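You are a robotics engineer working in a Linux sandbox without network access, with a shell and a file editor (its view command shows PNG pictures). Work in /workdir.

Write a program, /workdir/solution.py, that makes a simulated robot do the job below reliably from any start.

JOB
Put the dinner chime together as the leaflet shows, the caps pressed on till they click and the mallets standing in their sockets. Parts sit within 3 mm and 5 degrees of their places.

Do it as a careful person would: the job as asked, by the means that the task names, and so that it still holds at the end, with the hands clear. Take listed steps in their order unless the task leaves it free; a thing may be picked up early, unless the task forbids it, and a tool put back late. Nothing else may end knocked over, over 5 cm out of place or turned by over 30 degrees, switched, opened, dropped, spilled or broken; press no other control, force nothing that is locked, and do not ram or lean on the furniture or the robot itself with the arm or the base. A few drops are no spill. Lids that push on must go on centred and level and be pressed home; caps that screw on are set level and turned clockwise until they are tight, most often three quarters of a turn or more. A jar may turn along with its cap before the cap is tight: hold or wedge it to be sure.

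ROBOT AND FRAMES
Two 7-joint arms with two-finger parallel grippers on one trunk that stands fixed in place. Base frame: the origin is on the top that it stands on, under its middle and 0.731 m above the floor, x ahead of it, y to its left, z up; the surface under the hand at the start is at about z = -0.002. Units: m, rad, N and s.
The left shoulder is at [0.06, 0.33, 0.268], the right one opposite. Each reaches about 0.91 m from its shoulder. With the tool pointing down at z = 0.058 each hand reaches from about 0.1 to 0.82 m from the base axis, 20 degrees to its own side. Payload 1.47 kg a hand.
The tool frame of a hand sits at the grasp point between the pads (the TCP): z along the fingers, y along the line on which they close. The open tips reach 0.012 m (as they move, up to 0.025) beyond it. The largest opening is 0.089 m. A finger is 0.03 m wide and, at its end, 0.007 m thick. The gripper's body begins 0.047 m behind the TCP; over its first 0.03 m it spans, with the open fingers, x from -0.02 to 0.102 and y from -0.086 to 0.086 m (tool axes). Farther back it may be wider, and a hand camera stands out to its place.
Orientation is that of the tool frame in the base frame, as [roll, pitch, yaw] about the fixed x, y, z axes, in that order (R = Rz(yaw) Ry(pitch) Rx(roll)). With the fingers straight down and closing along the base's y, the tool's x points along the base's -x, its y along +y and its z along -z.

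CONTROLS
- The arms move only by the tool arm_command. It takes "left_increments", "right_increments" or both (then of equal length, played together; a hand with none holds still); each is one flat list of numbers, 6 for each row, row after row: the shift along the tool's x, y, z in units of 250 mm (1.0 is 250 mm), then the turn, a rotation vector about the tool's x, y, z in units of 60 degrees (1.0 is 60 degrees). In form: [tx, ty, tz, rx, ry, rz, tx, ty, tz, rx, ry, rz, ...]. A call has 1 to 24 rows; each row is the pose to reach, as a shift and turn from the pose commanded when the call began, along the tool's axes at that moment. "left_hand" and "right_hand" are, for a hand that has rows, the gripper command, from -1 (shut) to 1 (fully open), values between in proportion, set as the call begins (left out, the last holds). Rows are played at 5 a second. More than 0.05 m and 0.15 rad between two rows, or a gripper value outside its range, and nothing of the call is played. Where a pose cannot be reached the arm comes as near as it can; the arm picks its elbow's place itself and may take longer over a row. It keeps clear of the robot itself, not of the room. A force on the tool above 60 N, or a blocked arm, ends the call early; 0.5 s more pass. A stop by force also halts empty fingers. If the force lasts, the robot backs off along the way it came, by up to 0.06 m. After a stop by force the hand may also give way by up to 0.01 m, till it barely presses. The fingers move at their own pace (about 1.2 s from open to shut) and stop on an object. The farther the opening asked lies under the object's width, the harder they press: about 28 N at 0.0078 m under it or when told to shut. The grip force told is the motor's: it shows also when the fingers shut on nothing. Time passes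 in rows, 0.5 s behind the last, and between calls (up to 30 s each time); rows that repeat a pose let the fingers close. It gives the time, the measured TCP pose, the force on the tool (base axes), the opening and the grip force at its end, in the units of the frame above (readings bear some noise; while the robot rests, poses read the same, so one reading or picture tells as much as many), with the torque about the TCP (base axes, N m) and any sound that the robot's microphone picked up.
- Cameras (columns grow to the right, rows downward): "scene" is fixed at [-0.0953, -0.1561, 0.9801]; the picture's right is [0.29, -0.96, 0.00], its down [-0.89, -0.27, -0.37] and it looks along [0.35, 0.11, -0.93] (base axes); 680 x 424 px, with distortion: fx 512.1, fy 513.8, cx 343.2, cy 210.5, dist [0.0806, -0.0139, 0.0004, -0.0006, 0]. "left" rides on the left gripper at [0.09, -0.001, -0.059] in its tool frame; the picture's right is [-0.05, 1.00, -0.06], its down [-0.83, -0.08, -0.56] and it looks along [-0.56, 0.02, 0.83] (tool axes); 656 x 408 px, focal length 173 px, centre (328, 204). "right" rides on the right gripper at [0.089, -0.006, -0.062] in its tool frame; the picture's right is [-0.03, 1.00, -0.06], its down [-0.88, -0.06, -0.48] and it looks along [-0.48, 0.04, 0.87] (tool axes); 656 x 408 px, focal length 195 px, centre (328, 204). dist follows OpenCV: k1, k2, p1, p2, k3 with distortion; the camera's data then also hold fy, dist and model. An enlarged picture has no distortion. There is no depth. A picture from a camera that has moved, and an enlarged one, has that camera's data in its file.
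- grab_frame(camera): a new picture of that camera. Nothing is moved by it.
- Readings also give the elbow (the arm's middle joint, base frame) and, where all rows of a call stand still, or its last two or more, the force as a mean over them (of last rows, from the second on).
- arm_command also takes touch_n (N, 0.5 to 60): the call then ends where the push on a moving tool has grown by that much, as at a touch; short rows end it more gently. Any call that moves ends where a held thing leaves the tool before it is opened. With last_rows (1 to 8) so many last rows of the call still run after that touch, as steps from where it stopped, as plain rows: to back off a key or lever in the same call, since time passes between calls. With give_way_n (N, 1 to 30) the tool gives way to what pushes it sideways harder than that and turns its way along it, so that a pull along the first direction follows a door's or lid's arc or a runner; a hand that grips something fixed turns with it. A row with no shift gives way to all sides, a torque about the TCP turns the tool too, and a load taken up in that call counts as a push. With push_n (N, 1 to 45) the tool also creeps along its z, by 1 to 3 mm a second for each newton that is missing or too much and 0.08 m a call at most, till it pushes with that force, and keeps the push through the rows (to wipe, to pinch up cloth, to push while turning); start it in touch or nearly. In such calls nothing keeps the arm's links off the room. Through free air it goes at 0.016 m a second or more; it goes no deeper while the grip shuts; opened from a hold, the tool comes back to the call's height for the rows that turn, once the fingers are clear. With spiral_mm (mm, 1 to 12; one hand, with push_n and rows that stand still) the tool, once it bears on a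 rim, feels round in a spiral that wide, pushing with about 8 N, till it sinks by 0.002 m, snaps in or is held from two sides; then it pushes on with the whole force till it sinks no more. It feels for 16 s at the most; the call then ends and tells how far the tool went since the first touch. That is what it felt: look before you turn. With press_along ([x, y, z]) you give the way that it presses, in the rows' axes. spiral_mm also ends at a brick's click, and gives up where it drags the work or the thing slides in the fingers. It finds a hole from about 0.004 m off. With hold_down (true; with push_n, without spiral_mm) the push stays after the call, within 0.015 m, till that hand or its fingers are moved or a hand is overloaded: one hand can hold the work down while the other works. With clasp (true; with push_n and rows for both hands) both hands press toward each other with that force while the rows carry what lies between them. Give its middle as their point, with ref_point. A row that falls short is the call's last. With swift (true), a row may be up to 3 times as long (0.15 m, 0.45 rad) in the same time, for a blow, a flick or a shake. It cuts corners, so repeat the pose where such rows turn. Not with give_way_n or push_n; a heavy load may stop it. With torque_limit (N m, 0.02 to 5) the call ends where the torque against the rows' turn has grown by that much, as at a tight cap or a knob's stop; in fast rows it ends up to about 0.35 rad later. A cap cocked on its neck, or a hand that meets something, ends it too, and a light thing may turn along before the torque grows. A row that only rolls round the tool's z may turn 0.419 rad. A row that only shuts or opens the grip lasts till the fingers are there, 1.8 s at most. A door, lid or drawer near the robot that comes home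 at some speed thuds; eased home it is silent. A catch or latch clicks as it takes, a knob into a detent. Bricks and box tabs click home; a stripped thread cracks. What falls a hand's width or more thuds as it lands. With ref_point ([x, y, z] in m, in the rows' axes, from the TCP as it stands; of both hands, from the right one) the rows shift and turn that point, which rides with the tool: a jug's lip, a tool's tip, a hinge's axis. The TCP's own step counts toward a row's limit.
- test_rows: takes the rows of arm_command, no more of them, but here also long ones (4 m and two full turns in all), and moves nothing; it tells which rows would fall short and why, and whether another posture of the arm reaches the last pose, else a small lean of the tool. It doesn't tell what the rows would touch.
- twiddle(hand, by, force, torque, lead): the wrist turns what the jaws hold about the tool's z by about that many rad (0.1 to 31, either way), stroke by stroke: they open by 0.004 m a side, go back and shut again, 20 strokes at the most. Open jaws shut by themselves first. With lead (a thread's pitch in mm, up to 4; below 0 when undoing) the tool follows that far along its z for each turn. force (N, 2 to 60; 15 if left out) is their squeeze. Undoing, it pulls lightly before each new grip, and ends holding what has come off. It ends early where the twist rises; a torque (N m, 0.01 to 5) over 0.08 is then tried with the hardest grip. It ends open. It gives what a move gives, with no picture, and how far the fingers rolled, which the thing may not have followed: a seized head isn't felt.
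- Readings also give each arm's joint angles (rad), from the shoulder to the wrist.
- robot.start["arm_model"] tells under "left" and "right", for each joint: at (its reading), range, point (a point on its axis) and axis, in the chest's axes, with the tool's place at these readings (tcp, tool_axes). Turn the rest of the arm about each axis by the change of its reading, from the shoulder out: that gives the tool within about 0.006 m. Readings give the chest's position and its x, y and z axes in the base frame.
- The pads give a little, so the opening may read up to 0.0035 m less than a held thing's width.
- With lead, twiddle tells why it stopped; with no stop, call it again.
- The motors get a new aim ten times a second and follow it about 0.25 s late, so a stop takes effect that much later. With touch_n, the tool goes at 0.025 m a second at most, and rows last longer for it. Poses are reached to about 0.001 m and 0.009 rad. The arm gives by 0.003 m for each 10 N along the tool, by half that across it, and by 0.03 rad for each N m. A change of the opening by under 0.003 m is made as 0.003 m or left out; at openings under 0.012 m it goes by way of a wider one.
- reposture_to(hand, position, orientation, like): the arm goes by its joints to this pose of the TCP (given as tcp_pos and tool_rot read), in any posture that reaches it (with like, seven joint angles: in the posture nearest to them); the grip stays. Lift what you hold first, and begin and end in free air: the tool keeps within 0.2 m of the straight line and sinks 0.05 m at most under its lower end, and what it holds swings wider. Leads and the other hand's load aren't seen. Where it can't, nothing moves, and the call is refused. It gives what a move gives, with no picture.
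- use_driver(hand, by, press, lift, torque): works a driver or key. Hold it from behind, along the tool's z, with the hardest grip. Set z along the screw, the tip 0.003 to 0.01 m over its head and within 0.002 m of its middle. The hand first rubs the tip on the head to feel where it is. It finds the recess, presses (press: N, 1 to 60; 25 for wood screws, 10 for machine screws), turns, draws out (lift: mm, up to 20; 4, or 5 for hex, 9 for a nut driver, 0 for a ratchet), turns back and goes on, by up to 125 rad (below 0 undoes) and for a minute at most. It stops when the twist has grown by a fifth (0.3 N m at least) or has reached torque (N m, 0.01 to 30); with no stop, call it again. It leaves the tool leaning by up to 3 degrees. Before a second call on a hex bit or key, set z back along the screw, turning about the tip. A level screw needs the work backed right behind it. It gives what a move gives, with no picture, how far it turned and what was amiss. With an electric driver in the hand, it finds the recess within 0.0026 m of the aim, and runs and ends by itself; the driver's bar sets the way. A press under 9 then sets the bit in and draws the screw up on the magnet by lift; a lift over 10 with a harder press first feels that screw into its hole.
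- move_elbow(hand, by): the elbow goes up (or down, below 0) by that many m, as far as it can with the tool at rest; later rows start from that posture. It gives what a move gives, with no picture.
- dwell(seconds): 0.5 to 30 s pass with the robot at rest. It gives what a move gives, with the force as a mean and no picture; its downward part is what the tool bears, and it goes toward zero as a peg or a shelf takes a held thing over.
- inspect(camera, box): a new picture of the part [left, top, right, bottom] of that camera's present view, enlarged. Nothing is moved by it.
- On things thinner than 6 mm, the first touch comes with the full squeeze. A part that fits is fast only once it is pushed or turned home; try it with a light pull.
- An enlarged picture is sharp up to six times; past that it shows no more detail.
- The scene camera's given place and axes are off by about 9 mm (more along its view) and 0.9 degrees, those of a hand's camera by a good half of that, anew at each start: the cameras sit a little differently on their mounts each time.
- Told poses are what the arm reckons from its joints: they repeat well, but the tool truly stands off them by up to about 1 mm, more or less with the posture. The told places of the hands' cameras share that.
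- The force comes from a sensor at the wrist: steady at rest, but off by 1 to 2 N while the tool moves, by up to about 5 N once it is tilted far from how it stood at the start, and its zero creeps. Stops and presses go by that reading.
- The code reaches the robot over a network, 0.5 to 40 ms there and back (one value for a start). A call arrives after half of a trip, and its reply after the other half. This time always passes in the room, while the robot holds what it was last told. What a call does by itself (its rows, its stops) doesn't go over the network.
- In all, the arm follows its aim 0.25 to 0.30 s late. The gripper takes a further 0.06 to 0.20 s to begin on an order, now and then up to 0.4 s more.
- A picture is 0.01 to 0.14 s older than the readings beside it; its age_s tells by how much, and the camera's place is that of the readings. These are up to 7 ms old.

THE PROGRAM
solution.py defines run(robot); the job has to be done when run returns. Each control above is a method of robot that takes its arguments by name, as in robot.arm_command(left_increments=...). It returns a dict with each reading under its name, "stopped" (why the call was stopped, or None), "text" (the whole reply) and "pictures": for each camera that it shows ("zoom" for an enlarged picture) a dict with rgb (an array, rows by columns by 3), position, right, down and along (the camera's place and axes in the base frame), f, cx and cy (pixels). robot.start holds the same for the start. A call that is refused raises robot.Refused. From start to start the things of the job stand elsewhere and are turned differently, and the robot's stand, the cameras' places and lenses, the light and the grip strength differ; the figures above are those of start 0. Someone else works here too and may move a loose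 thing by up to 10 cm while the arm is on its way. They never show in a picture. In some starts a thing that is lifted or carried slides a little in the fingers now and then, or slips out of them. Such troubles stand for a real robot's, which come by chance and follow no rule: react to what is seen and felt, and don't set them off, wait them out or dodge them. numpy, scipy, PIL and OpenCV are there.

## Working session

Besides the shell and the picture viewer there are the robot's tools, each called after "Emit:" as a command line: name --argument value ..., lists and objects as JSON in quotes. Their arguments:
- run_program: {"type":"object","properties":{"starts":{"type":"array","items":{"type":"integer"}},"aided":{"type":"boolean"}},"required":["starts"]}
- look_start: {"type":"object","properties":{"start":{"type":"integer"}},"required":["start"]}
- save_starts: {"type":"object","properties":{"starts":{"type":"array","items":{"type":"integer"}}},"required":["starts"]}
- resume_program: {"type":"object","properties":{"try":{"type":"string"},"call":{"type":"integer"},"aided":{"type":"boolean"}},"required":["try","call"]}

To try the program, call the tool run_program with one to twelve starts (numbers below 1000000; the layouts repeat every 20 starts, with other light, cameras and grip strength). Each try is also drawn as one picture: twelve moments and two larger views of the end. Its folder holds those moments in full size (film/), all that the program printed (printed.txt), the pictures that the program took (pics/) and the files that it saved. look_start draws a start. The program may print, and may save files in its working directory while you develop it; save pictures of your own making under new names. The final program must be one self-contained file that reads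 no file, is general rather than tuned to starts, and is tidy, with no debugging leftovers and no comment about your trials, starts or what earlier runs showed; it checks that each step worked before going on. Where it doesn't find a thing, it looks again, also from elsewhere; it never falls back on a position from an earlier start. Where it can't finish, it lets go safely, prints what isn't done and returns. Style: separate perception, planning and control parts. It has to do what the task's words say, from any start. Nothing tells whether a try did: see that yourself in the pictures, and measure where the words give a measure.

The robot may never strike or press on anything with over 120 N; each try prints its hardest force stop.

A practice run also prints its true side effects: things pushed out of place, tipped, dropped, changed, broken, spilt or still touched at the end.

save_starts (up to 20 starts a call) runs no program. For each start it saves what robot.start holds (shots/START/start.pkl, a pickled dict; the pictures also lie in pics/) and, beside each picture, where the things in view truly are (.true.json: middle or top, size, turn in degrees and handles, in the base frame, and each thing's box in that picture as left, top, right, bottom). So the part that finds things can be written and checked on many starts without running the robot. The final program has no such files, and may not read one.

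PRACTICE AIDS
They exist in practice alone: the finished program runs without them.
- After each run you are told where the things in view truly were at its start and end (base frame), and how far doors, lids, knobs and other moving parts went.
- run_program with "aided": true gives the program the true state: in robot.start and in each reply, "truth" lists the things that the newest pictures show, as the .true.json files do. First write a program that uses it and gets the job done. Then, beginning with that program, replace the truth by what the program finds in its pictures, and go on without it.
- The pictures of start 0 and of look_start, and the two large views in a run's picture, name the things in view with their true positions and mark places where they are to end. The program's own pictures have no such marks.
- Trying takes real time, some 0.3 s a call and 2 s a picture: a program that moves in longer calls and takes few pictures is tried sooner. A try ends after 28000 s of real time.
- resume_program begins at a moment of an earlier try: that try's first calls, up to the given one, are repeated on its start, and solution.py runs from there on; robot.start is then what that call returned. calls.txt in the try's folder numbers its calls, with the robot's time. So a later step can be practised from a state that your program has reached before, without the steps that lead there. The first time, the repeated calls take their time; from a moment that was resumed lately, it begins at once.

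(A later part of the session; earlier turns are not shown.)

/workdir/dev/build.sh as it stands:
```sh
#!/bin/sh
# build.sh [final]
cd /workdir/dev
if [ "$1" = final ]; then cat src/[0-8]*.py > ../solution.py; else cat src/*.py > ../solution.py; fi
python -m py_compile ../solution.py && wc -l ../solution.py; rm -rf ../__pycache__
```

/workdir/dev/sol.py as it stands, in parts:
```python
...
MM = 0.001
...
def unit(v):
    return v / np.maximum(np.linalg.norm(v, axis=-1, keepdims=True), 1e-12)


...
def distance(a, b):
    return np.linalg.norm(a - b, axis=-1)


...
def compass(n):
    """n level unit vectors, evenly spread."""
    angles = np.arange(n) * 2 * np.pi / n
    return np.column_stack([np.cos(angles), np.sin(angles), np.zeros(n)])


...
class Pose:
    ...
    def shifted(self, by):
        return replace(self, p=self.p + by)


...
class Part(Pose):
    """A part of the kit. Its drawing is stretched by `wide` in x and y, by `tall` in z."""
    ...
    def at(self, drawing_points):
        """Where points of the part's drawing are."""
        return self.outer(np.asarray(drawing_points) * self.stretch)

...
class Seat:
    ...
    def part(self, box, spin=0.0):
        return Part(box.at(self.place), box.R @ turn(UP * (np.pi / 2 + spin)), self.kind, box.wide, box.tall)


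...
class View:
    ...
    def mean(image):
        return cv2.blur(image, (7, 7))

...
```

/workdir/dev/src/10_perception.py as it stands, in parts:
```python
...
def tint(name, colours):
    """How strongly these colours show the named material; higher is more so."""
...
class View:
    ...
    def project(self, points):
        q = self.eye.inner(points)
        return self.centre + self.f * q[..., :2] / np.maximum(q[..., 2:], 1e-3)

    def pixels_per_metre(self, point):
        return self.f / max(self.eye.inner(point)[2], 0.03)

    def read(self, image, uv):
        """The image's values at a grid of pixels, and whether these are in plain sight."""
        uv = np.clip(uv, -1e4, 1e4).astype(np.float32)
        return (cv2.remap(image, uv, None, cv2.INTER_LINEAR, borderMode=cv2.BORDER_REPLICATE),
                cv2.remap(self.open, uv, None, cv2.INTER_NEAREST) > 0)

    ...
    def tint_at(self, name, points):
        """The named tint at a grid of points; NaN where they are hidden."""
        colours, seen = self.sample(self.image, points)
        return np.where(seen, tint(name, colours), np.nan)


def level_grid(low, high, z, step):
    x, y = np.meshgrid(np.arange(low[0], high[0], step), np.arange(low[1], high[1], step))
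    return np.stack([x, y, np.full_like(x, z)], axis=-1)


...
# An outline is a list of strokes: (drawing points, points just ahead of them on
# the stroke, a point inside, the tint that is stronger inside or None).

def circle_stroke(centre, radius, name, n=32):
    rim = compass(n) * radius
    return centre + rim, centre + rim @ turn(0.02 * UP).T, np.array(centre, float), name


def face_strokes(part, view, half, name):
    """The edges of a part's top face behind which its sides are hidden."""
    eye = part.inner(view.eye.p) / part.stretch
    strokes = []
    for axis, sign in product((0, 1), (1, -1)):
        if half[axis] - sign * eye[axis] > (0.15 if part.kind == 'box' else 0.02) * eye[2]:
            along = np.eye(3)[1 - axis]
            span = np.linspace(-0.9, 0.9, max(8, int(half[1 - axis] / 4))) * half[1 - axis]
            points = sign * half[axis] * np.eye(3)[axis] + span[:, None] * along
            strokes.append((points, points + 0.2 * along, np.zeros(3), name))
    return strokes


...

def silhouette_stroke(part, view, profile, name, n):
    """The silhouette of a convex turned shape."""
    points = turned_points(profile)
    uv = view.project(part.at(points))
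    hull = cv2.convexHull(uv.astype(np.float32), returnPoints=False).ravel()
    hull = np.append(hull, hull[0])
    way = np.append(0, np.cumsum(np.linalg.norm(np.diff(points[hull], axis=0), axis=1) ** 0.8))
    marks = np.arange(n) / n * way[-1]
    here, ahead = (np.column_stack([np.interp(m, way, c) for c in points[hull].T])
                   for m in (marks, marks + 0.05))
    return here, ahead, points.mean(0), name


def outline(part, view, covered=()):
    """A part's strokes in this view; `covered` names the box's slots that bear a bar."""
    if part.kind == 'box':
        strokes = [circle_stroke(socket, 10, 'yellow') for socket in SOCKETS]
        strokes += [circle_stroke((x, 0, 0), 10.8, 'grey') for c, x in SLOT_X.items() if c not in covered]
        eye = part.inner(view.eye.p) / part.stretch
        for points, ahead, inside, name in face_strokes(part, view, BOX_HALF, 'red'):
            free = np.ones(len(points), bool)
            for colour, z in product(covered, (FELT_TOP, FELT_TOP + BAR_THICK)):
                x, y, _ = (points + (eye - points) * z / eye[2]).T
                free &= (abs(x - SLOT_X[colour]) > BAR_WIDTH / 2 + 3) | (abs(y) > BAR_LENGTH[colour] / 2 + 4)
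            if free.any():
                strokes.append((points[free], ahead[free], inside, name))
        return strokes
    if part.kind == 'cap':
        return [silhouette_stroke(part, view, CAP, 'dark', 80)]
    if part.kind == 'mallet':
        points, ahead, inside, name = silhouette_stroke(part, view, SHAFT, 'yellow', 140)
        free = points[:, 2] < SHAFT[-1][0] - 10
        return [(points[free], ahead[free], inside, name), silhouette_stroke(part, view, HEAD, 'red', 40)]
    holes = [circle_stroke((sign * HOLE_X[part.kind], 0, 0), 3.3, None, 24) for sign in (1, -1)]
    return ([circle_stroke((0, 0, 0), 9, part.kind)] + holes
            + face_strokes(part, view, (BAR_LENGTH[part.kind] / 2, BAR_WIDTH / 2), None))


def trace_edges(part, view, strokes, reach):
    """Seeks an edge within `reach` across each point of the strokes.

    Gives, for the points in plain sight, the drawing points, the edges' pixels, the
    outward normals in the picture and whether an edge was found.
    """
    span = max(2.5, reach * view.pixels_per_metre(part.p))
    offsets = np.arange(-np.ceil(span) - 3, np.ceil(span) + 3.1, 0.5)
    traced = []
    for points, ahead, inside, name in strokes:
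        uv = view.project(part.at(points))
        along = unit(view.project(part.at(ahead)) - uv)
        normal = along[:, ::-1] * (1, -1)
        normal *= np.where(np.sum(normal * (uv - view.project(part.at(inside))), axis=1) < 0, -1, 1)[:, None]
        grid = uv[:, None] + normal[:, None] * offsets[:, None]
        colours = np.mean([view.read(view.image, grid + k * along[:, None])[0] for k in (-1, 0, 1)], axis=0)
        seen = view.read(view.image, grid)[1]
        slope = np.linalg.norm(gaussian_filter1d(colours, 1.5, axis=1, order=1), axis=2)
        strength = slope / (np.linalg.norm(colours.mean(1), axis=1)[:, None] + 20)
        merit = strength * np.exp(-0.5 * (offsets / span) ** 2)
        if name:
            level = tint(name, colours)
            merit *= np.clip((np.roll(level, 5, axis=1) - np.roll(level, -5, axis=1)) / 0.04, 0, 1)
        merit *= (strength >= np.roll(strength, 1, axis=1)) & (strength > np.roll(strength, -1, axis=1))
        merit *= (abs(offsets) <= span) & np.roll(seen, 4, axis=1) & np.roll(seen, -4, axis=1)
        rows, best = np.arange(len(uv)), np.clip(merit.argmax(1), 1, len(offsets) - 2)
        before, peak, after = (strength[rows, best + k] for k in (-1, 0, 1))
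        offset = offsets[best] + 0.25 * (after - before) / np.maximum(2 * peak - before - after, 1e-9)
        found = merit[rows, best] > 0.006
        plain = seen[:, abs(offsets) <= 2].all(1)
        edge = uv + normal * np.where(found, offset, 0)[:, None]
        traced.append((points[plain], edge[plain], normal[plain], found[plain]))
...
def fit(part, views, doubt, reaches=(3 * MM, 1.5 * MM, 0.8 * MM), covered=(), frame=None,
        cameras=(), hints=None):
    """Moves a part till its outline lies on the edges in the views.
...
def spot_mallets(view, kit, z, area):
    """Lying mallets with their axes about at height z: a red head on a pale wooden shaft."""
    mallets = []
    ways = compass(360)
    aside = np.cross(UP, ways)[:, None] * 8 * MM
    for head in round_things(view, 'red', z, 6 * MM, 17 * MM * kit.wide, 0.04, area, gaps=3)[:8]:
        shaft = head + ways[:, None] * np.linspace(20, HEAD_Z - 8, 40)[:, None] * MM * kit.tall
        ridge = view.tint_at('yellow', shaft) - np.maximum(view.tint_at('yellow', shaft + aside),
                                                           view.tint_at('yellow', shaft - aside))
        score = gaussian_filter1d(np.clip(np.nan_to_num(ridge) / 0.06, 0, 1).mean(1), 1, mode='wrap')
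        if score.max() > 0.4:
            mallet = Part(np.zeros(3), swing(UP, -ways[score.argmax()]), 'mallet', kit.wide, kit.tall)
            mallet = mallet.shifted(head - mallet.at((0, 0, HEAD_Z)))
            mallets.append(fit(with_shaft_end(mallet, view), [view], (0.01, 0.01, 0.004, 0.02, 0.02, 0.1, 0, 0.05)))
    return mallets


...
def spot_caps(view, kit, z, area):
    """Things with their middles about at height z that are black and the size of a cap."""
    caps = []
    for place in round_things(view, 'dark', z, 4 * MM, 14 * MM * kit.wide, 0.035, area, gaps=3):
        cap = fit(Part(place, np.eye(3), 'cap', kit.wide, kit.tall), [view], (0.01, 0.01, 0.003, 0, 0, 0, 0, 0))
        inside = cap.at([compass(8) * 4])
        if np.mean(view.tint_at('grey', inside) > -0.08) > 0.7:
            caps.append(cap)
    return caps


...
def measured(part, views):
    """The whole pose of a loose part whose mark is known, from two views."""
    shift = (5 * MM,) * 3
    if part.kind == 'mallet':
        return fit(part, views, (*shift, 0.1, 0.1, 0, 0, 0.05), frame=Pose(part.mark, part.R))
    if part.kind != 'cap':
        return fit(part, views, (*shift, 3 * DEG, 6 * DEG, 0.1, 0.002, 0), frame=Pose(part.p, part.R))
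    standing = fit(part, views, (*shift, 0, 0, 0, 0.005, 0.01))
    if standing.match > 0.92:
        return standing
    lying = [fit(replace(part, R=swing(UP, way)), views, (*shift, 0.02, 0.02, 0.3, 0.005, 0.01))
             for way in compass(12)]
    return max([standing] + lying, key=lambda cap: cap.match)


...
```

View /workdir/dev/a.png

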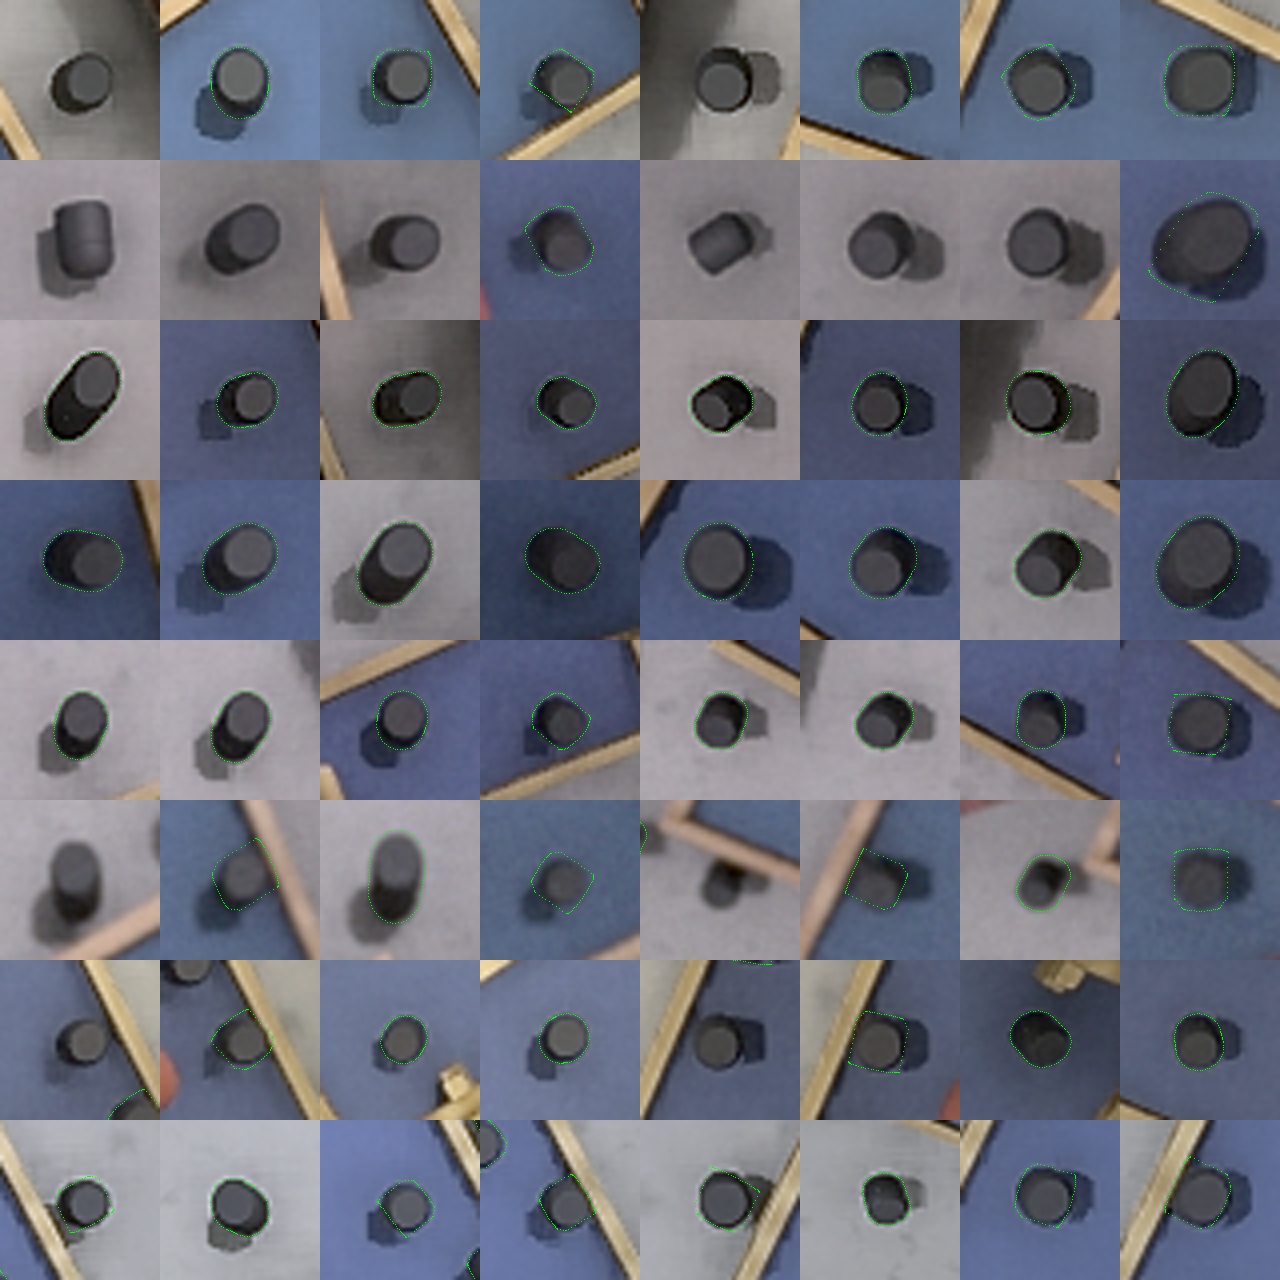

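```bash
cd /workdir/dev; python - <<'E'
s=open('src/10_perception.py').read()
s=s.replace("the tint that is stronger inside or None).","the tints of which one is stronger inside, if any is known).")
s=s.replace("def circle_stroke(centre, radius, name, n=32)","def circle_stroke(centre, radius, tints, n=32)").replace("np.array(centre, float), name","np.array(centre, float), tints")
s=s.replace("def face_strokes(part, view, half, name)","def face_strokes(part, view, half, tints)").replace("np.zeros(3), name))","np.zeros(3), tints))")
s=s.replace("def silhouette_stroke(part, view, profile, name, n)","def silhouette_stroke(part, view, profile, tints, n)").replace("points.mean(0), name","points.mean(0), tints")
s=s.replace("inside, name","inside, tints")
s=s.replace("10, 'yellow')","10, ['yellow'])").replace("10.8, 'grey')","10.8, ['grey'])").replace("BOX_HALF, 'red')","BOX_HALF, ['red'])").replace("CAP, 'dark', 80","CAP, ['dark', 'grey'], 80")
s=s.replace("SHAFT, 'yellow', 140","SHAFT, ['yellow'], 140").replace("HEAD, 'red', 40","HEAD, ['red'], 40").replace("3.3, None, 24","3.3, [], 24").replace("9, part.kind)]","9, [part.kind])]").replace("BAR_WIDTH / 2), None))","BAR_WIDTH / 2), []))")
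s=s.replace('''        if name:
            level = tint(name, colours)
            merit *= np.clip((np.roll(level, 5, axis=1) - np.roll(level, -5, axis=1)) / 0.04, 0, 1)
''','''        merit *= fitting_step(tints, np.roll(colours, 5, axis=1), np.roll(colours, -5, axis=1))
''')
s=s.replace('''def trace_edges(''','''def fitting_step(tints, inner, outer):
    """From 0 to 1, how well a step between these colours suits a stroke with these tints."""
    if not tints:
        return 1
    return np.clip(np.max([tint(name, inner) - tint(name, outer) for name in tints], axis=0) / 0.04, 0, 1)


def slid_onto_edges(part, view, frame, reach):
    """The part, shifted along the x and y of the axes `frame` to where most of its outline has an edge."""
    scale = view.pixels_per_metre(part.p)
    step = max(0.6 / scale, 0.3 * MM)
    shifts = level_grid(np.negative(reach), reach, 0, step).reshape(-1, 3) @ frame.T
    moves = (view.project(part.mark + shifts) - view.project(part.mark))[:, None]
    score = 0
    for points, ahead, inside, tints in outline(part, view):
        uv, _, normal = stroke_in_view(part, view, points, ahead, inside)
        inner, outer = (view.read(view.image, uv + moves + k * step * scale * normal)[0] for k in (-1.5, 1.5))
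        contrast = distance(inner, outer) / (np.linalg.norm(inner + outer, axis=-1) / 2 + 20)
        seen = view.read(view.image, uv + moves)[1]
        score += (np.tanh(contrast / 0.15) * fitting_step(tints, inner, outer) * seen).sum(1)
    return part.shifted(shifts[score.argmax()])


def stroke_in_view(part, view, points, ahead, inside):
    """A stroke's pixels, with its directions and outward normals there."""
    uv = view.project(part.at(points))
    along = unit(view.project(part.at(ahead)) - uv)
    normal = along[:, ::-1] * (1, -1)
    inward = np.sum(normal * (uv - view.project(part.at(inside))), axis=1) < 0
    return uv, along, np.where(inward[:, None], -normal, normal)


def trace_edges(''')
a=s.index("        uv = view.project(part.at(points))\n        along = unit"); b=s.index("        grid = uv[:, None] + normal")
s=s[:a]+"        uv, along, normal = stroke_in_view(part, view, points, ahead, inside)\n"+s[b:]
s=s.replace('''        cap = fit(Part(place, np.eye(3), 'cap', kit.wide, kit.tall), [view], (0.01, 0.01, 0.003, 0, 0, 0, 0, 0))
''','''        cap = slid_onto_edges(Part(place, np.eye(3), 'cap', kit.wide, kit.tall), view, np.eye(3), (9 * MM, 9 * MM))
        cap = fit(cap, [view], (0.01, 0.01, 0.003, 0, 0, 0, 0, 0), (1.5 * MM, 0.8 * MM))
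''')
s=s.replace("        if score.max() > 0.4:\n","        if score.max() > 0.4 and np.mean(view.tint_at('red', head + compass(12)[None] * 7 * MM) > 0.08) > 0.8:\n")
s=s.replace("standing = fit(part, views, (*shift, 0, 0, 0, 0.005, 0.01))","standing = fit(part, views, (*shift, 0, 0, 0, 0.005, 0.01), (1.5 * MM, 0.8 * MM))")
s=s.replace("    return max([standing] + lying, key=lambda cap: cap.match)","    return max([standing] + lying, key=lambda cap: cap.match + 0.05 * (cap is standing))")
open('src/10_perception.py','w').write(s)
E
python t5.py; ./build.sh
```

```text
0 [[(0.97, 3), (0.75, 3), (0.64, 216), (0.51, 274), (0.65, 160), (1.0, 3), (0.7, 106), (0.97, 2)], [(0.93, 4), (0.75, 3), (0.91, 3), (0.62, 206), (0.59, 147), (0.54, 91), (0.85, 2), (0.47, 208), (0.4, 264), (0.5, 134)]]
    [(0.96, 0, 1), (0.91, 1, 1), (0.89, 1, 0), (0.88, 1, 1)] [0.91, 0.9]
1 [[(0.99, 2), (0.9, 4), (1.0, 3), (1.0, 3), (0.53, 245)], [(0.88, 1), (0.55, 210), (0.56, 209), (0.94, 3), (0.57, 225), (1.0, 3), (0.51, 1), (0.47, 98), (0.49, 180)]]
    [(1.0, 1, 1), (1.0, 0, 0), (0.98, 2, 1), (0.94, 0, 1)] [0.89, 0.89, 0.78]
2 [[(1.0, 2), (1.0, 4), (0.56, 174), (1.0, 4), (0.65, 119), (1.0, 2)], [(1.0, 2), (0.76, 3), (0.76, 3), (0.65, 105), (1.0, 2), (0.4, 155), (0.57, 162), (0.57, 180), (0.49, 250), (0.54, 212), (0.7, 57)]]
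    [(1.0, 3, 1), (1.0, 3, 1), (0.93, 3, 1), (0.89, 3, 1)] [0.92, 0.92]
3 [[(1.0, 3), (0.46, 183), (1.0, 3), (1.0, 2), (1.0, 3)], [(0.75, 2), (0.9, 3), (0.82, 3), (1.0, 3), (0.59, 170), (0.57, 226), (0.47, 181), (0.51, 192), (0.39, 225)]]
    [(1.0, 1, 1), (0.95, 1, 1), (0.94, 1, 1), (0.88, 1, 1)] [0.93, 0.87]
4 [[(0.65, 160), (1.0, 2), (1.0, 2), (0.95, 2), (0.65, 184), (0.68, 218), (0.94, 2)], [(0.6, 209), (0.6, 172), (1.0, 2), (0.8, 3), (1.0, 2), (0.62, 151), (0.97, 3), (0.68, 143), (0.81, 345), (0.59, 83), (0.47, 195)]]
    [(1.0, 0, 1), (1.0, 0, 1), (0.91, 2, 0), (0.88, 0, 1), (0.77, 200, 0), (0.76, 141, 0)] [0.92, 0.91]
7 [[(1.0, 3), (1.0, 4), (0.8, 0), (0.59, 253), (0.82, 1), (0.58, 198)], [(1.0, 3), (0.91, 1), (1.0, 3), (0.64, 3), (0.6, 242), (0.64, 140), (0.69, 95), (0.64, 190), (0.85, 396)]]
    [(1.0, 2, 1), (1.0, 2, 1), (0.96, 2, 0), (0.88, 4, 0)] [0.85, 0.85]
8 [[(0.64, 221), (0.85, 3), (0.81, 3), (0.64, 197), (0.8, 3), (0.65, 180), (0.81, 3), (0.64, 228), (0.46, 202)], [(0.66, 172), (0.64, 189), (1.0, 3), (0.86, 3), (0.64, 217), (0.65, 253), (0.56, 3), (0.81, 4), (0.57, 276), (0.55, 200), (0.66, 97)]]
    [(0.94, 0, 0), (0.91, 0, 1), (0.88, 4, 0), (0.85, 2, 0)] [0.93, 0.91]
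9 [[(0.79, 3), (0.65, 211), (0.84, 3), (0.97, 2), (0.91, 2), (0.65, 191), (0.66, 185), (0.78, 309), (0.54, 126), (0.36, 307)], [(0.8, 3), (0.72, 186), (0.71, 2), (0.69, 178), (1.0, 2), (0.81, 2), (0.6, 210), (0.66, 245), (0.41, 325), (0.66, 240), (0.56, 303)]]
    [(0.98, 1, 1), (0.94, 2, 0), (0.86, 1, 0), (0.86, 1, 1)] [0.91, 0.91]
1768 ../solution.py
```

Emit:
run_program --starts '[0]' --aided true

```text
start 0: the program ran to its end; ended at 697 s after 465 calls; force stops 0; side effects: none; picture: runs/009_start0/film.png
truly, at the start (base frame, m): chime box middle [0.324, -0.02, 0.031], turned -86.0 degrees; red spot tone bar middle [0.263, 0.231, 0.014], turned 92.0 degrees; yellow spot tone bar middle [0.248, 0.18, 0.014], turned 87.0 degrees; green spot tone bar middle [0.265, 0.342, 0.014], turned 86.0 degrees; blue spot tone bar middle [0.272, 0.289, 0.014], turned -85.0 degrees; chime mallet middle [0.307, -0.283, 0.017], turned -85.0 degrees; chime mallet middle [0.311, -0.337, 0.017], turned -85.0 degrees; bar cap middle [0.301, -0.168, 0.005], turned -82.0 degrees; bar cap middle [0.23, -0.241, 0.011], turned 49.0 degrees; bar cap middle [0.329, -0.212, 0.011], turned -113.0 degrees; bar cap middle [0.399, -0.219, 0.011], turned 154.0 degrees; leaflet middle [0.538, 0.011, 0.118], turned -89.0 degrees; mallet tray middle [0.313, -0.283, 0.008], turned -85.0 degrees; yellow t-shirt middle [0.468, -0.504, 0.032], its own corners (two of the hem, then the upper outer ends) [[0.459, -0.429, 0.003], [0.471, -0.497, 0.003], [0.378, -0.557, 0.003], [0.538, -0.447, 0.003]], the middle of its top edge [0.452, -0.586, 0.006], 21% lying open; bar tray middle [0.262, 0.257, 0.004], turned -88.0 degrees; clothes basket middle [0.459, -0.502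, 0.037], turned -176.0 degrees
truly, at the end (base frame, m): chime box middle [0.324, -0.02, 0.031], turned -86.0 degrees; red spot tone bar middle [0.318, 0.068, 0.049], turned 94.0 degrees; yellow spot tone bar middle [0.322, 0.017, 0.049], turned 94.0 degrees; green spot tone bar middle [0.326, -0.034, 0.049], turned 94.0 degrees; blue spot tone bar middle [0.329, -0.085, 0.049], turned -86.0 degrees; chime mallet middle [0.311, -0.119, 0.087], turned -152.0 degrees; chime mallet middle [0.389, -0.115, 0.087], turned -152.0 degrees; bar cap middle [0.365, -0.082, 0.062], turned -78.0 degrees; bar cap middle [0.369, 0.073, 0.062], turned -7.0 degrees; bar cap middle [0.367, 0.021, 0.062], turned -109.0 degrees; bar cap middle [0.366, -0.03, 0.062], turned 127.0 degrees; mallet tray middle [0.313, -0.283, 0.008], turned -85.0 degrees; yellow t-shirt middle [0.469, -0.505, 0.031], its own corners (two of the hem, then the upper outer ends) [[0.459, -0.43, 0.003], [0.471, -0.498, 0.003], [0.379, -0.558, 0.003], [0.538, -0.448, 0.003]], the middle of its top edge [0.452, -0.586, 0.006], 20% lying open; clothes basket middle [0.46, -0.503, 0.037], turned -176.0 degrees; bar tray middle [0.262, 0.257, 0.004], turned -88.0 degrees
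While fitting the first mallet: the part is not to be made out in the fingers.
While fitting the first mallet: the part is not to be made out in the fingers.
The chime is put together.
clock 697 calls 465 views 106 cpu 33
```

```bash
cd /workdir; cut -c1-210 runs/009_start0/log.txt | sed 's/  */ /g' | grep -v "^[ 0-9.]* c[0-9]* v[0-9]* force" | head -170; grep force runs/009_start0/log.txt | head -8
```

```text
 33.9 c25 v7 seek box m0.95 at[321.6 -15.7 40. ] err[-2.4 4.3 -0.5] tilt0.0/0 dyaw0.6
 109.1 c77 v25 cal box m0.94 at[324.4 -19.5 39.3] err[ 0.4 0.5 -1.2] tilt0.0/0 dyaw0.3 wide0.9909 [array([ 0.2, 3.6, -2.1, -4.6, -6. , -3.8]), array([-1.9, 4. , -5. , -9.6, 8.3, 7.6])]
 121.1 c89 v31 survey right mallet m0.92 at[ 235.3 -342. 20.1] err[0.6 1.2 2.9] tilt90.1/90 tall0.957/0.950
 121.1 c89 v31 survey right mallet m0.90 at[ 230.9 -288. 20.5] err[0.1 1.3 3.5] tilt90.1/90 tall0.955/0.950
 121.1 c89 v31 survey right cap m0.98 at[ 230.2 -240.6 12.2] err[0.2 0.4 1.2] tilt0.0/0
 121.1 c89 v31 survey right cap m0.93 at[ 329. -211.2 12.5] err[-0. 0.8 1.5] tilt0.0/0
 121.1 c89 v31 survey right cap m0.93 at[ 399.4 -219.1 12.9] err[ 0.4 -0.1 1.9] tilt0.0/0
 121.1 c89 v31 survey right cap m0.88 at[ 301.8 -168.1 5.4] err[ 0.8 -0.1 0.4] tilt0.0/0
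 140.9 c102 v37 survey left red m1.00 at[262.6 230.9 18. ] err[-0.4 -0.2 0.2] tilt1.1/0 dyaw-0.2
 140.9 c102 v37 survey left yellow m1.00 at[248. 179.7 18.6] err[-0. -0.3 0.8] tilt0.1/0 dyaw-0.1
 140.9 c102 v37 survey left green m1.00 at[265. 342. 18.7] err[0.1 0.1 0.9] tilt1.5/0 dyaw-0.2
 140.9 c102 v37 survey left blue m1.00 at[272.3 288.7 18.6] err[ 0.3 -0.3 0.7] tilt0.6/0 dyaw0.3
 149.9 c104 v37 choose left cost1.1 rank0 [343.4 222.5 137.2] h40 tilt8 roll0 top252 q[ 0.3 -0.9 -0.4 2.6 -0.1 1.5 -2. ]
 154.8 c108 v39 examine red m1.00 at[262.7 231.3 18.6] err[-0.3 0.3 0.7] tilt0.3/0 dyaw-0.2
 154.8 c109 v39 choose left cost7.7 rank0 [262.6 231.3 34.1] h-178 tilt0 roll-0 top137 q[ 0.7 -0.4 -0.4 2.7 -0. 0.9 -2.1]
 166.8 c113 v39 feel False of-53.3 z74.0 w38.1 F[ 0. -0.1 0.2]
 169.4 c115 v40 feel False of-40.0 z34.4 w38.1 F[0.3 0. 0.2]
 172.7 c117 v40 picked; hover fit red m0.99 at[263.6 231. 18.6] err[ 0.6 -0. 0.7] tilt0.3/0 dyaw-0.2
 172.7 c118 v40 choose left cost0.8 rank0 [317.3 69.4 68.6] h-176 tilt-0 roll-0 top101 q[ 0.2 -0.6 0.3 3.1 0.3 0.6 0.3]
 176.3 c120 v41 held red m0.94 at[317.6 68.9 84.9] err[ 0.6 -0.1 1.1] tilt0.3/0 dyaw0.4 moved [0. 0.2 0.1] [-0.1 -0.3 0. ] w29.4/29.6
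 176.3 c121 v42 track True box m0.87 at[325.2 -20.4 39.3] err[ 1.2 -0.4 -0.8] tilt0.0/0 dyaw0.4
 179.4 c123 v42 reply stopped in row 2 (left hand): the force on the tool changed by as much as was asked; the commanded pose now lies on the row's line, as far along as the tool got {}
 179.4 c123 v42 feel True of-25.2 z69.3 w29.4 F[ 0. -0.1 0.1]
 182.1 c125 v42 SEATED the red bar
 183.4 c127 v42 choose left cost1.6 rank0 [180.8 134.1 138.9] h-100 tilt8 roll0 top139 q[ 0.2 -0.1 0.6 2.6 0.1 0.7 0.8]
 189.9 c131 v44 examine yellow m0.99 at[248.5 180. 18.3] err[0.5 0. 0.5] tilt0.3/0 dyaw0.0
 189.9 c132 v44 choose left cost12.3 rank0 [248.4 179.9 37.2] h177 tilt0 roll-0 top139 q[ 0.4 -0.9 0.7 2.8 0.5 1.2 2. ]
 200.0 c136 v44 feel False of-50.0 z77.4 w41.9 F[ 0.1 -0.1 -0.1]
 202.6 c138 v45 feel False of-40.0 z37.5 w41.9 F[ 0.3 -0.1 0.2]
 205.9 c140 v45 picked; hover fit yellow m1.00 at[248.5 179.8 18.3] err[ 0.5 -0.2 0.5] tilt0.3/0 dyaw0.0
 205.9 c141 v45 choose left cost0.7 rank0 [322.6 17.1 71.9] h-176 tilt-0 roll0 top104 q[ 0.5 -0.5 0.2 3. 0.2 0.6 0.5]
 209.5 c143 v46 held yellow m1.00 at[322.3 17. 85.2] err[1.3 0. 1.4] tilt0.2/0 dyaw-0.0 moved [ 0.1 0.1 -0.9] [-0.1 0. 0.1] w29.4/29.7
 209.5 c144 v47 track True box m0.89 at[325.2 -20.5 39.3] err[ 1.2 -0.5 -0.8] tilt0.0/0 dyaw0.2
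 212.5 c146 v47 reply stopped in row 2 (left hand): the force on the tool changed by as much as was asked; the commanded pose now lies on the row's line, as far along as the tool got {}
 212.5 c146 v47 feel True of-25.1 z72.2 w29.4 F[-0.2 0.3 1.2]
 215.2 c148 v47 SEATED the yellow bar
 216.7 c150 v47 choose left cost1.9 rank0 [243. 264.2 137.9] h-60 tilt8 roll0 top138 q[0.5 0. 0.4 2.4 0. 0.7 0.9]
 224.7 c155 v49 examine green m0.99 at[265.1 342.3 18.1] err[0.1 0.3 0.3] tilt0.2/0 dyaw-0.2
 224.7 c156 v49 choose left cost10.5 rank0 [265.1 342.2 37.1] h176 tilt0 roll-0 top138 q[ 0.1 -0.9 0.3 3. 0.2 1.2 2.4]
 236.0 c160 v49 feel False of-50.2 z77.6 w41.9 F[ 0.2 -0.2 0.2]
 238.6 c162 v50 feel False of-40.0 z37.3 w41.9 F[0.4 0. 0.3]
 241.9 c164 v50 picked; hover fit green m1.00 at[265.7 341.9 18.1] err[ 0.8 -0. 0.3] tilt0.2/0 dyaw-0.1
 241.9 c165 v50 choose left cost1.3 rank0 [325.7 -34.3 72. ] h-176 tilt-0 roll0 top106 q[ 0.3 -0.7 -0.6 3.1 -0.6 0.8 0.2]
 247.8 c168 v51 held green m0.99 at[327.5 -34.2 85. ] err[ 1.5 -0.2 1.2] tilt0.1/0 dyaw0.3 moved [ 0.6 0.1 -0.7] [0. 0.1 0.1] w29.4/29.7
 247.8 c169 v52 track True box m0.96 at[325.2 -20. 39.3] err[ 1.2 -0. -0.8] tilt0.0/0 dyaw0.2
 250.9 c171 v52 reply stopped in row 2 (left hand): the force on the tool changed by as much as was asked; the commanded pose now lies on the row's line, as far along as the tool got {}
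 250.9 c171 v52 feel True of-25.0 z72.2 w29.4 F[0. 0.1 1. ]
 253.6 c173 v52 SEATED the green bar
 254.9 c175 v52 choose left cost1.6 rank0 [224.8 222.7 138.8] h-80 tilt8 roll0 top139 q[ 1.1 0.1 -0.2 2.3 0. 0.7 1. ]
 262.3 c180 v54 examine blue m0.95 at[272.7 289. 18. ] err[0.7 0.1 0.2] tilt0.4/0 dyaw0.2
 262.3 c181 v54 choose left cost9.6 rank0 [272.7 288.9 36.9] h-175 tilt0 roll-0 top139 q[ 0.8 -0.9 -0.1 3. -0.2 1.2 2.5]
 272.8 c185 v54 feel False of-50.5 z77.0 w41.9 F[ 0.2 -0.2 0.3]
 275.4 c187 v55 feel False of-40.0 z37.2 w41.9 F[ 0.2 -0.2 0.3]
 278.7 c189 v55 picked; hover fit blue m1.00 at[273.2 288.9 18. ] err[ 1.2 -0.1 0.2] tilt0.4/0 dyaw0.2
 278.7 c190 v55 choose left cost1.3 rank0 [329.7 -85.3 72. ] h-176 tilt0 roll0 top104 q[ 0.9 -0.8 -0.9 3.1 -0.9 0.9 0.9]
 284.4 c193 v56 held blue m0.93 at[329.6 -84.6 84.6] err[1.6 0.4 0.8] tilt0.2/0 dyaw0.3 moved [ 0.2 0.1 -0.8] [-0.1 0.1 0.2] w29.4/29.6
 284.4 c194 v57 track True box m0.93 at[324.8 -19.7 39.3] err[ 0.8 0.3 -0.8] tilt0.0/0 dyaw0.4
 287.5 c196 v57 reply stopped in row 2 (left hand): the force on the tool changed by as much as was asked; the commanded pose now lies on the row's line, as far along as the tool got {}
 287.5 c196 v57 feel True of-25.0 z72.0 w29.4 F[ 0.5 -0.2 0.1]
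 290.1 c198 v57 SEATED the blue bar
 290.1 c199 v57 choose left cost1.0 rank0 [299. 71.1 235.6] h160 tilt8 roll0 top236 q[ 1.8 0.4 -0.8 2.1 0.4 0.8 0.8]
 295.8 c203 v59 track True box m0.96 at[325.4 -19.9 39.3] err[ 1.4 0.1 -0.8] tilt0.0/0 dyaw0.3
 295.8 c203 v59 sits True red m0.97 at[319. 68.9 51.9] err[ 1. 0.9 -0.9] tilt0.2/0 dyaw0.3 off [ 0.3 -0.2 -0.8]
 295.8 c203 v59 sits True yellow m0.90 at[322.6 17.1 52.4] err[ 0.6 0.1 -0.4] tilt0.1/0 dyaw-0.0 off [ 0. -0.5 -0.3]
 295.8 c203 v59 sits True green m0.97 at[327. -34.4 52.8] err[ 1. -0.4 -0. ] tilt0.1/0 dyaw0.2 off [ 0.6 -0.7 0.1]
 295.8 c203 v59 sits True blue m0.94 at[330.1 -85.7 52.9] err[ 1. -0.7 0.1] tilt0.2/0 dyaw0.0 off [-0.2 -0.6 0.2]
 303.6 c207 v59 choose right cost2.1 rank0 [ 249.1 -312.2 101.5] h-40 tilt8 roll0 top308 q[ 0.4 -0.8 -0.5 2.4 -0.3 1.5 -1.8]
 309.7 c211 v61 examine cap m0.98 at[ 229.8 -240.7 12.9] err[-0.2 0.3 1.9] tilt0.0/0
 309.7 c212 v61 choose right cost8.8 rank0 [ 229.8 -240.7 34.1] h180 tilt0 roll0 top101 q[ 0.4 -0.9 -0.5 3. -0.4 1. -2.2]
 320.7 c215 v61 feel False of-27.4 z74.2 w29.4 F[-0.1 -0.5 0.4]
 323.3 c217 v62 feel False of-40.0 z33.9 w29.4 F[-0.2 -0.6 0.6]
 326.6 c219 v62 picked; hover fit cap m0.97 at[ 230.2 -240.9 12.9] err[0.2 0.1 1.9] tilt0.0/0
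 326.6 c220 v62 choose right cost1.8 rank0 [370.4 73.1 82.8] h124 tilt0 roll-0 top105 q[ 1.2 -1.1 -1.1 3.1 -1.1 1.1 1.1]
 331.9 c223 v63 held cap m0.97 at[370.6 72.1 83.7] err[-0.4 -0.9 1.7] tilt0.4/0 moved [0.2 0.2 0.5] [ 0. -0.1 0. ] w15.7/15.8
 331.9 c224 v64 track True box m0.83 at[323.4 -21.7 39.3] err[-0.6 -1.7 -0.8] tilt0.0/0 dyaw0.2
 334.5 c226 v64 reply stopped in row 2 (right hand): the force on the tool changed by as much as was asked; the commanded pose now lies on the row's line, as far along as the tool got {}
 334.5 c226 v64 feel True of-15.6 z85.5 w15.7 F[-0.4 -0.5 1.8]
 337.4 c228 v64 SEATED the cap of the red bar
 337.4 c229 v64 choose right cost1.8 rank0 [368.7 71. 95.3] h105 tilt0 roll0 top115 q[ 3. -0.6 -1.9 2. -0.7 1. 2.4]
 343.5 c232 v64 reply stopped in row 2 (right hand): the force on the tool changed by as much as was asked; the commanded pose now lies on the row's line, as far along as the tool got {}
 343.5 c232 v64 feel True of-20.0 z94.3 w0.0 F[-0.3 -0.5 1.2]
 352.6 c240 v64 reply None {'heard': 'snap'}
 357.4 c244 v64 choose right cost2.0 rank0 [ 360.6 -144.2 101.9] h100 tilt8 roll0 top109 q[ 3. -0.6 -2. 2. -0.7 1. 2.7]
 362.9 c248 v66 examine cap m0.99 at[ 328. -211.9 12.2] err[-1. 0.1 1.2] tilt0.0/0
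 362.9 c249 v66 choose right cost6.2 rank0 [ 328. -219.9 33.4] h90 tilt0 roll0 top102 q[ 1.9 -0.5 -1.3 2.5 -0.7 1. 2.6]
 368.9 c251 v66 feel False of-28.5 z72.9 w30.1 F[-0.3 -0.6 0.4]
 371.5 c253 v67 feel False of-40.0 z33.4 w30.1 F[-0.3 -0.6 0.7]
 374.6 c255 v67 picked; hover fit cap m0.99 at[ 328. -211.3 12.2] err[-1. 0.7 1.2] tilt0.0/0
 374.6 c256 v67 choose right cost1.4 rank0 [367. 11.4 83. ] h94 tilt-0 roll-0 top106 q[ 1.5 -0.7 -1.3 2.8 -0.9 0.8 2.6]
 378.6 c258 v68 held cap m0.98 at[366.3 19.9 84.1] err[-0.7 -0.1 1.1] tilt0.5/0 moved [-0.6 0.3 -0. ] [ 0. 0.2 -0. ] w15.7/15.8
 378.6 c259 v69 track True box m0.91 at[323.4 -20.7 39.3] err[-0.6 -0.7 -0.8] tilt0.0/0 dyaw0.3
 381.2 c261 v69 reply stopped in row 2 (right hand): the force on the tool changed by as much as was asked; the commanded pose now lies on the row's line, as far along as the tool got {}
 381.2 c261 v69 feel True of-15.5 z85.0 w15.7 F[-0.6 -0.1 1.7]
 384.1 c263 v69 SEATED the cap of the yellow bar
 384.1 c264 v69 choose right cost1.6 rank0 [366.4 20.2 95.3] h90 tilt0 roll0 top115 q[ 2.7 -0.5 -1.8 2.2 -0.6 0.9 2.8]
 389.8 c267 v69 reply stopped in row 2 (right hand): the force on the tool changed by as much as was asked; the commanded pose now lies on the row's line, as far along as the tool got {}
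 389.8 c267 v69 feel True of-20.0 z94.5 w0.0 F[ 0. -0.4 1.3]
 397.7 c274 v69 reply None {'heard': 'snap'}
 402.2 c278 v69 choose right cost2.4 rank0 [ 380.6 -147.5 102.3] h140 tilt8 roll0 top109 q[ 2.8 -0.5 -1.9 2.2 -0.6 0.9 2.8]
 407.8 c282 v71 examine cap m0.94 at[ 398.7 -219.5 12.8] err[-0.3 -0.5 1.8] tilt0.0/0
 407.8 c283 v71 choose right cost27.5 rank0 [ 390.7 -219.5 34. ] h0 tilt0 roll0 top111 q[ 1.9 -0.6 -1.3 2.5 -0.9 1. 2. ]
 420.2 c286 v71 feel False of-36.4 z74.0 w30.1 F[-0.3 -0.5 0.7]
 422.8 c288 v72 feel False of-40.0 z34.1 w30.1 F[ 0. -0.5 0.7]
 426.0 c290 v72 picked; hover fit cap m0.97 at[ 398.3 -218.9 12.8] err[-0.7 0.1 1.8] tilt0.0/0
 426.0 c291 v72 choose right cost1.9 rank0 [357.4 -27.7 83.1] h-26 tilt-0 roll-0 top106 q[ 1.8 -1.4 -1.5 2.6 -1.4 1.5 -1.9]
 429.8 c293 v73 held cap m1.00 at[366.4 -31.6 84. ] err[0.4 0.4 1. ] tilt1.4/1 moved [-0.4 0. 0.7] [ 0. -1.5 -0. ] w14.7/15.8
 429.8 c294 v74 track True box m0.79 at[323. -19. 39.3] err[-1. 1. -0.8] tilt0.0/0 dyaw0.4
 432.3 c296 v74 reply stopped in row 1 (right hand): the force on the tool changed by as much as was asked; the commanded pose now lies on the row's line, as far along as the tool got {}
 432.3 c296 v74 feel True of-15.5 z91.5 w15.7 F[ 1. -2.4 -0.2]
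 433.5 c297 v74 reply stopped in row 2 (right hand): the force on the tool changed by as much as was asked; the commanded pose now lies on the row's line, as far along as the tool got {}
 433.5 c297 v74 feel True of-10.5 z86.1 w15.7 F[ 0.4 -1.4 1.1]
 436.1 c299 v74 SEATED the cap of the green bar
 436.1 c300 v74 choose right cost1.9 rank0 [365. -29.6 95.3] h-75 tilt0 roll0 top116 q[ 2.5 -1.2 -1.4 2.3 -1.2 1.4 -1.1]
 442.8 c303 v74 reply stopped in row 2 (right hand): the force on the tool changed by as much as was asked; the commanded pose now lies on the row's line, as far along as the tool got {}
 442.8 c303 v74 feel True of-20.0 z94.3 w0.0 F[-0.5 -0.9 1.5]
 450.8 c310 v74 reply None {'heard': 'snap'}
 455.4 c314 v74 choose right cost2.6 rank0 [ 333.4 -101.1 94.8] h100 tilt8 roll0 top109 q[ 2.5 -1. -1.5 2.3 -1.1 1.3 -0.3]
 465.0 c319 v76 examine cap m0.97 at[ 301. -168.6 6.8] err[ 0. -0.6 1.8] tilt0.0/0
 465.0 c320 v76 choose right cost13.7 rank0 [ 301. -169.8 30.3] h90 tilt-15 roll0 top102 q[ 2. -0.3 -1.3 2.5 -0.5 0.9 2.5]
 471.5 c322 v76 feel False of-31.4 z70.2 w30.1 F[-0.2 -0.6 0.5]
 474.1 c324 v77 feel False of-40.0 z30.3 w30.1 F[-0.1 -0.5 0.5]
 477.2 c326 v77 picked; hover fit cap m0.90 at[ 300.9 -168.9 6.8] err[-0.1 -0.9 1.8] tilt0.0/0
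 477.2 c327 v77 choose right cost1.6 rank0 [364.7 -82.7 85.4] h94 tilt-15 roll-0 top108 q[ 1.5 -0.7 -1.3 2.9 -0.9 0.5 2.6]
 480.4 c329 v78 held cap m0.75 at[364.3 -81.9 84.9] err[-0.7 -0.9 1.9] tilt1.4/0 moved [ 0.4 0.2 -0.1] [ 0. -1.2 -0. ] w15.7/15.8
 480.4 c330 v79 track True box m0.78 at[323.4 -19.5 39.3] err[-0.6 0.5 -0.8] tilt0.0/0 dyaw0.3
 483.0 c332 v79 reply stopped in row 2 (right hand): the force on the tool changed by as much as was asked; the commanded pose now lies on the row's line, as far along as the tool got {}
 483.0 c332 v79 feel True of-15.7 z88.1 w15.7 F[-0.2 -1.1 1.6]
 485.7 c334 v79 SEATED the cap of the blue bar
 485.7 c335 v79 choose right cost1.2 rank0 [364.8 -82. 95.3] h90 tilt0 roll0 top117 q[ 1.9 -0.6 -1.4 2.6 -0.6 0.7 2.5]
 491.7 c338 v79 reply stopped in row 2 (right hand): the force on the tool changed by as much as was asked; the commanded pose now lies on the row's line, as far along as the tool got {}
 491.7 c338 v79 feel True of-20.0 z94.4 w0.0 F[-0.8 -0.9 1.9]
 496.3 c342 v79 reply None {'heard': 'snap'}
 498.8 c345 v79 choose right cost1.3 rank0 [353.8 61.5 233. ] h120 tilt8 roll0 top233 q[ 2.1 -0.4 -1.4 2.5 -0.5 0.8 2.6]
 504.6 c349 v81 track True box m0.94 at[323.9 -19.8 39.3] err[-0.1 0.2 -0.8] tilt0.0/0 dyaw0.3
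 504.6 c349 v81 sits True red m0.88 at[317.8 68.9 52.3] err[-0.2 1. -0.5] tilt0.5/0 dyaw0.3 off [ 0.6 -0.2 -0.3]
 504.6 c349 v81 sits True yellow m0.99 at[321.2 17.5 52.2] err[-0.8 0.5 -0.6] tilt0.1/0 dyaw0.1 off [ 0.2 -0.3 -0.5]
 504.6 c349 v81 sits True green m1.00 at[325.6 -34.1 52.6] err[-0.4 -0.1 -0.2] tilt0.2/0 dyaw0.2 off [ 0.7 -0.5 -0.1]
 504.6 c349 v81 sits True blue m1.00 at[328.8 -85.5 52.7] err[-0.2 -0.5 -0.1] tilt0.2/0 dyaw0.1 off [-0.1 -0.5 0. ]
 504.6 c349 v81 sits True cap m0.97 at[368.8 72.5 63.5] err[-0.2 -0.5 1.5] tilt0.4/0 off [-0.2 -0.6 1.6]
 504.6 c349 v81 sits True cap m1.00 at[366.7 21. 63.3] err[-0.3 -0. 1.3] tilt0.4/0 off [-0.1 -0.3 1.4]
 504.6 c349 v81 sits True cap m1.00 at[365.7 -30.5 63.3] err[-0.3 -0.5 1.3] tilt0.1/0 off [-0.2 0.1 1.4]
 504.6 c349 v81 sits True cap m1.00 at[365.2 -81.9 63.2] err[0.2 0.1 1.2] tilt0.2/0 off [-0.2 0.4 1.3]
 506.7 c351 v81 choose right cost2.1 rank0 [ 372.6 -284.6 138.8] h80 tilt8 roll0 top233 q[ 2.1 0.3 -1.2 1.9 0.1 1.2 1.9]
 514.1 c356 v83 examine mallet m0.89 at[ 234.5 -342.8 19.3] err[-0.4 0.5 2. ] tilt90.2/90 tall0.954/0.950
 514.1 c357 v83 choose right cost9.7 rank0 [ 325.1 -335.3 38.8] h-175 tilt-28 roll-0 top139 q[ 1.4 -0.8 -1.1 2.6 -0.8 1.2 2.6]
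 525.4 c361 v83 feel False of-48.4 z78.6 w19.8 F[-0.5 -0.6 0.3]
 527.9 c363 v84 feel False of-40.0 z39.1 w19.8 F[-0.2 -0.8 0.5]
 531.2 c365 v84 picked; hover fit mallet m0.65 at[ 235.9 -342.7 19.3] err[1. 0.5 2. ] tilt90.2/90 tall0.954/0.950
 531.2 c366 v84 choose right cost3.5 rank0 [378. -98.4 101.2] h129 tilt62 roll0 top155 q[ 1.6 -1.3 -1.5 2.4 -1. 1.7 0.8]
 538.2 c369 v85 held mallet m0.60 at[ 392.3 -117.3 56.8] err[-0.3 -0.3 1.1] tilt1.6/0 tall0.954/0.950 moved [3.2 0.9 1.9] [-0.3 1.4 -0.5] w7.7/7.9
 538.2 c370 v86 track True box m1.00 at[323. -18.4 39.3] err[-1. 1.6 -0.8] tilt0.0/0 dyaw0.4
 539.5 c372 v87 held mallet m0.50 at[ 389.9 -113.6 54.7] err[-0.1 -0.7 1. ] tilt0.0/1 tall0.954/0.950 moved [-0.2 0.4 1.3] [ 0. 0.2 -0. ] w7.7/7.9
 539.5 c373 v88 track True box m1.00 at[322.7 -18.5 39.3] err[-1.3 1.5 -0.8] tilt0.0/0 dyaw0.5
 541.7 c375 v88 reply stopped in row 1 (right hand): the force on the tool changed by as much as was asked; the commanded pose now lies on the row's line, as far along as the tool got {}
 541.7 c375 v88 feel True of-37.6 z132.5 w7.7 F[-0.1 -0.7 1.2]
 542.7 c376 v88 reply stopped in row 1 (right hand): the force on the tool changed by as much as was asked; the commanded pose now lies on the row's line, as far along as the tool got {}
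 542.7 c376 v88 feel True of-34.9 z132.5 w7.7 F[-0.1 -0.9 1. ]
 543.8 c378 v89 held mallet m0.35 at[ 394.5 -119. 54.9] err[ 1.2 -2.6 1.1] tilt3.0/1 tall0.954/0.950 moved [4.2 0.5 5.3] [-0.1 3. -0.3] w7.7/7.9
 543.8 c378 v89 PRINT While fitting the first mallet: the part is not to be made out in the fingers.
 552.9 c381 v89 reply stopped in row 2 (right hand): the force on the tool changed by as much as was asked; the commanded pose now lies on the row's line, as far along as the tool got {}
 552.9 c381 v89 feel True of-35.0 z39.2 w7.7 F[-0.1 -1.3 0.9]
 557.5 c385 v89 choose right cost2.5 rank0 [ 372.5 -285.8 137.6] h80 tilt8 roll0 top138 q[ 1.7 -1.2 -1.5 2.3 -0.9 1.8 0.8]
 565.7 c390 v91 examine mallet m0.86 at[ 234.2 -343. 18.9] err[-0.6 0.3 1.6] tilt90.3/90 tall0.955/0.950
 565.7 c391 v91 choose right cost9.6 rank0 [ 324.9 -335.5 38.4] h-175 tilt-28 roll0 top138 q[ 1.3 -0.7 -1. 2.6 -0.8 1.2 2.6]
 577.0 c395 v91 feel False of-48.8 z78.8 w19.5 F[-0.5 -0.7 0.6]
 579.6 c397 v92 feel False of-40.0 z38.9 w19.5 F[-0.5 -0.5 0.3]
 582.9 c399 v92 picked; hover fit mallet m0.72 at[ 235.3 -343. 18.9] err[0.4 0.3 1.6] tilt90.3/90 tall0.955/0.950
 582.9 c400 v92 choose right cost3.4 rank0 [376.9 -96.9 101.2] h129 tilt62 roll0 top155 q[ 1.6 -1.2 -1.5 2.4 -0.9 1.6 0.8]
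 589.9 c403 v93 held mallet m0.47 at[ 389.9 -114.4 56.9] err[-1.2 0.7 1.3] tilt0.8/0 tall0.955/0.950 moved [2.3 0.7 0.6] [-0.1 1. -0.3] w7.7/7.9
 589.9 c403 v93 PRINT While fitting the first mallet: the part is not to be made out in the fingers.
 179.4 c123 v42   reply stopped in row 2 (left hand): the force on the tool changed by as much as was asked; the commanded pose now lies on the row's line, as far along as the tool got {}
 212.5 c146 v47   reply stopped in row 2 (left hand): the force on the tool changed by as much as was asked; the commanded pose now lies on the row's line, as far along as the tool got {}
 250.9 c171 v52   reply stopped in row 2 (left hand): the force on the tool changed by as much as was asked; the commanded pose now lies on the row's line, as far along as the tool got {}
 287.5 c196 v57   reply stopped in row 2 (left hand): the force on the tool changed by as much as was asked; the commanded pose now lies on the row's line, as far along as the tool got {}
 334.5 c226 v64   reply stopped in row 2 (right hand): the force on the tool changed by as much as was asked; the commanded pose now lies on the row's line, as far along as the tool got {}
 343.5 c232 v64   reply stopped in row 2 (right hand): the force on the tool changed by as much as was asked; the commanded pose now lies on the row's line, as far along as the tool got {}
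 345.8 c234 v64    force [-2.1 -2.7  9. ] [368.7  72.6  94.2]
 346.9 c235 v64    force [-1.6 -3.6 12.8] [368.5  72.6  94.1]
```

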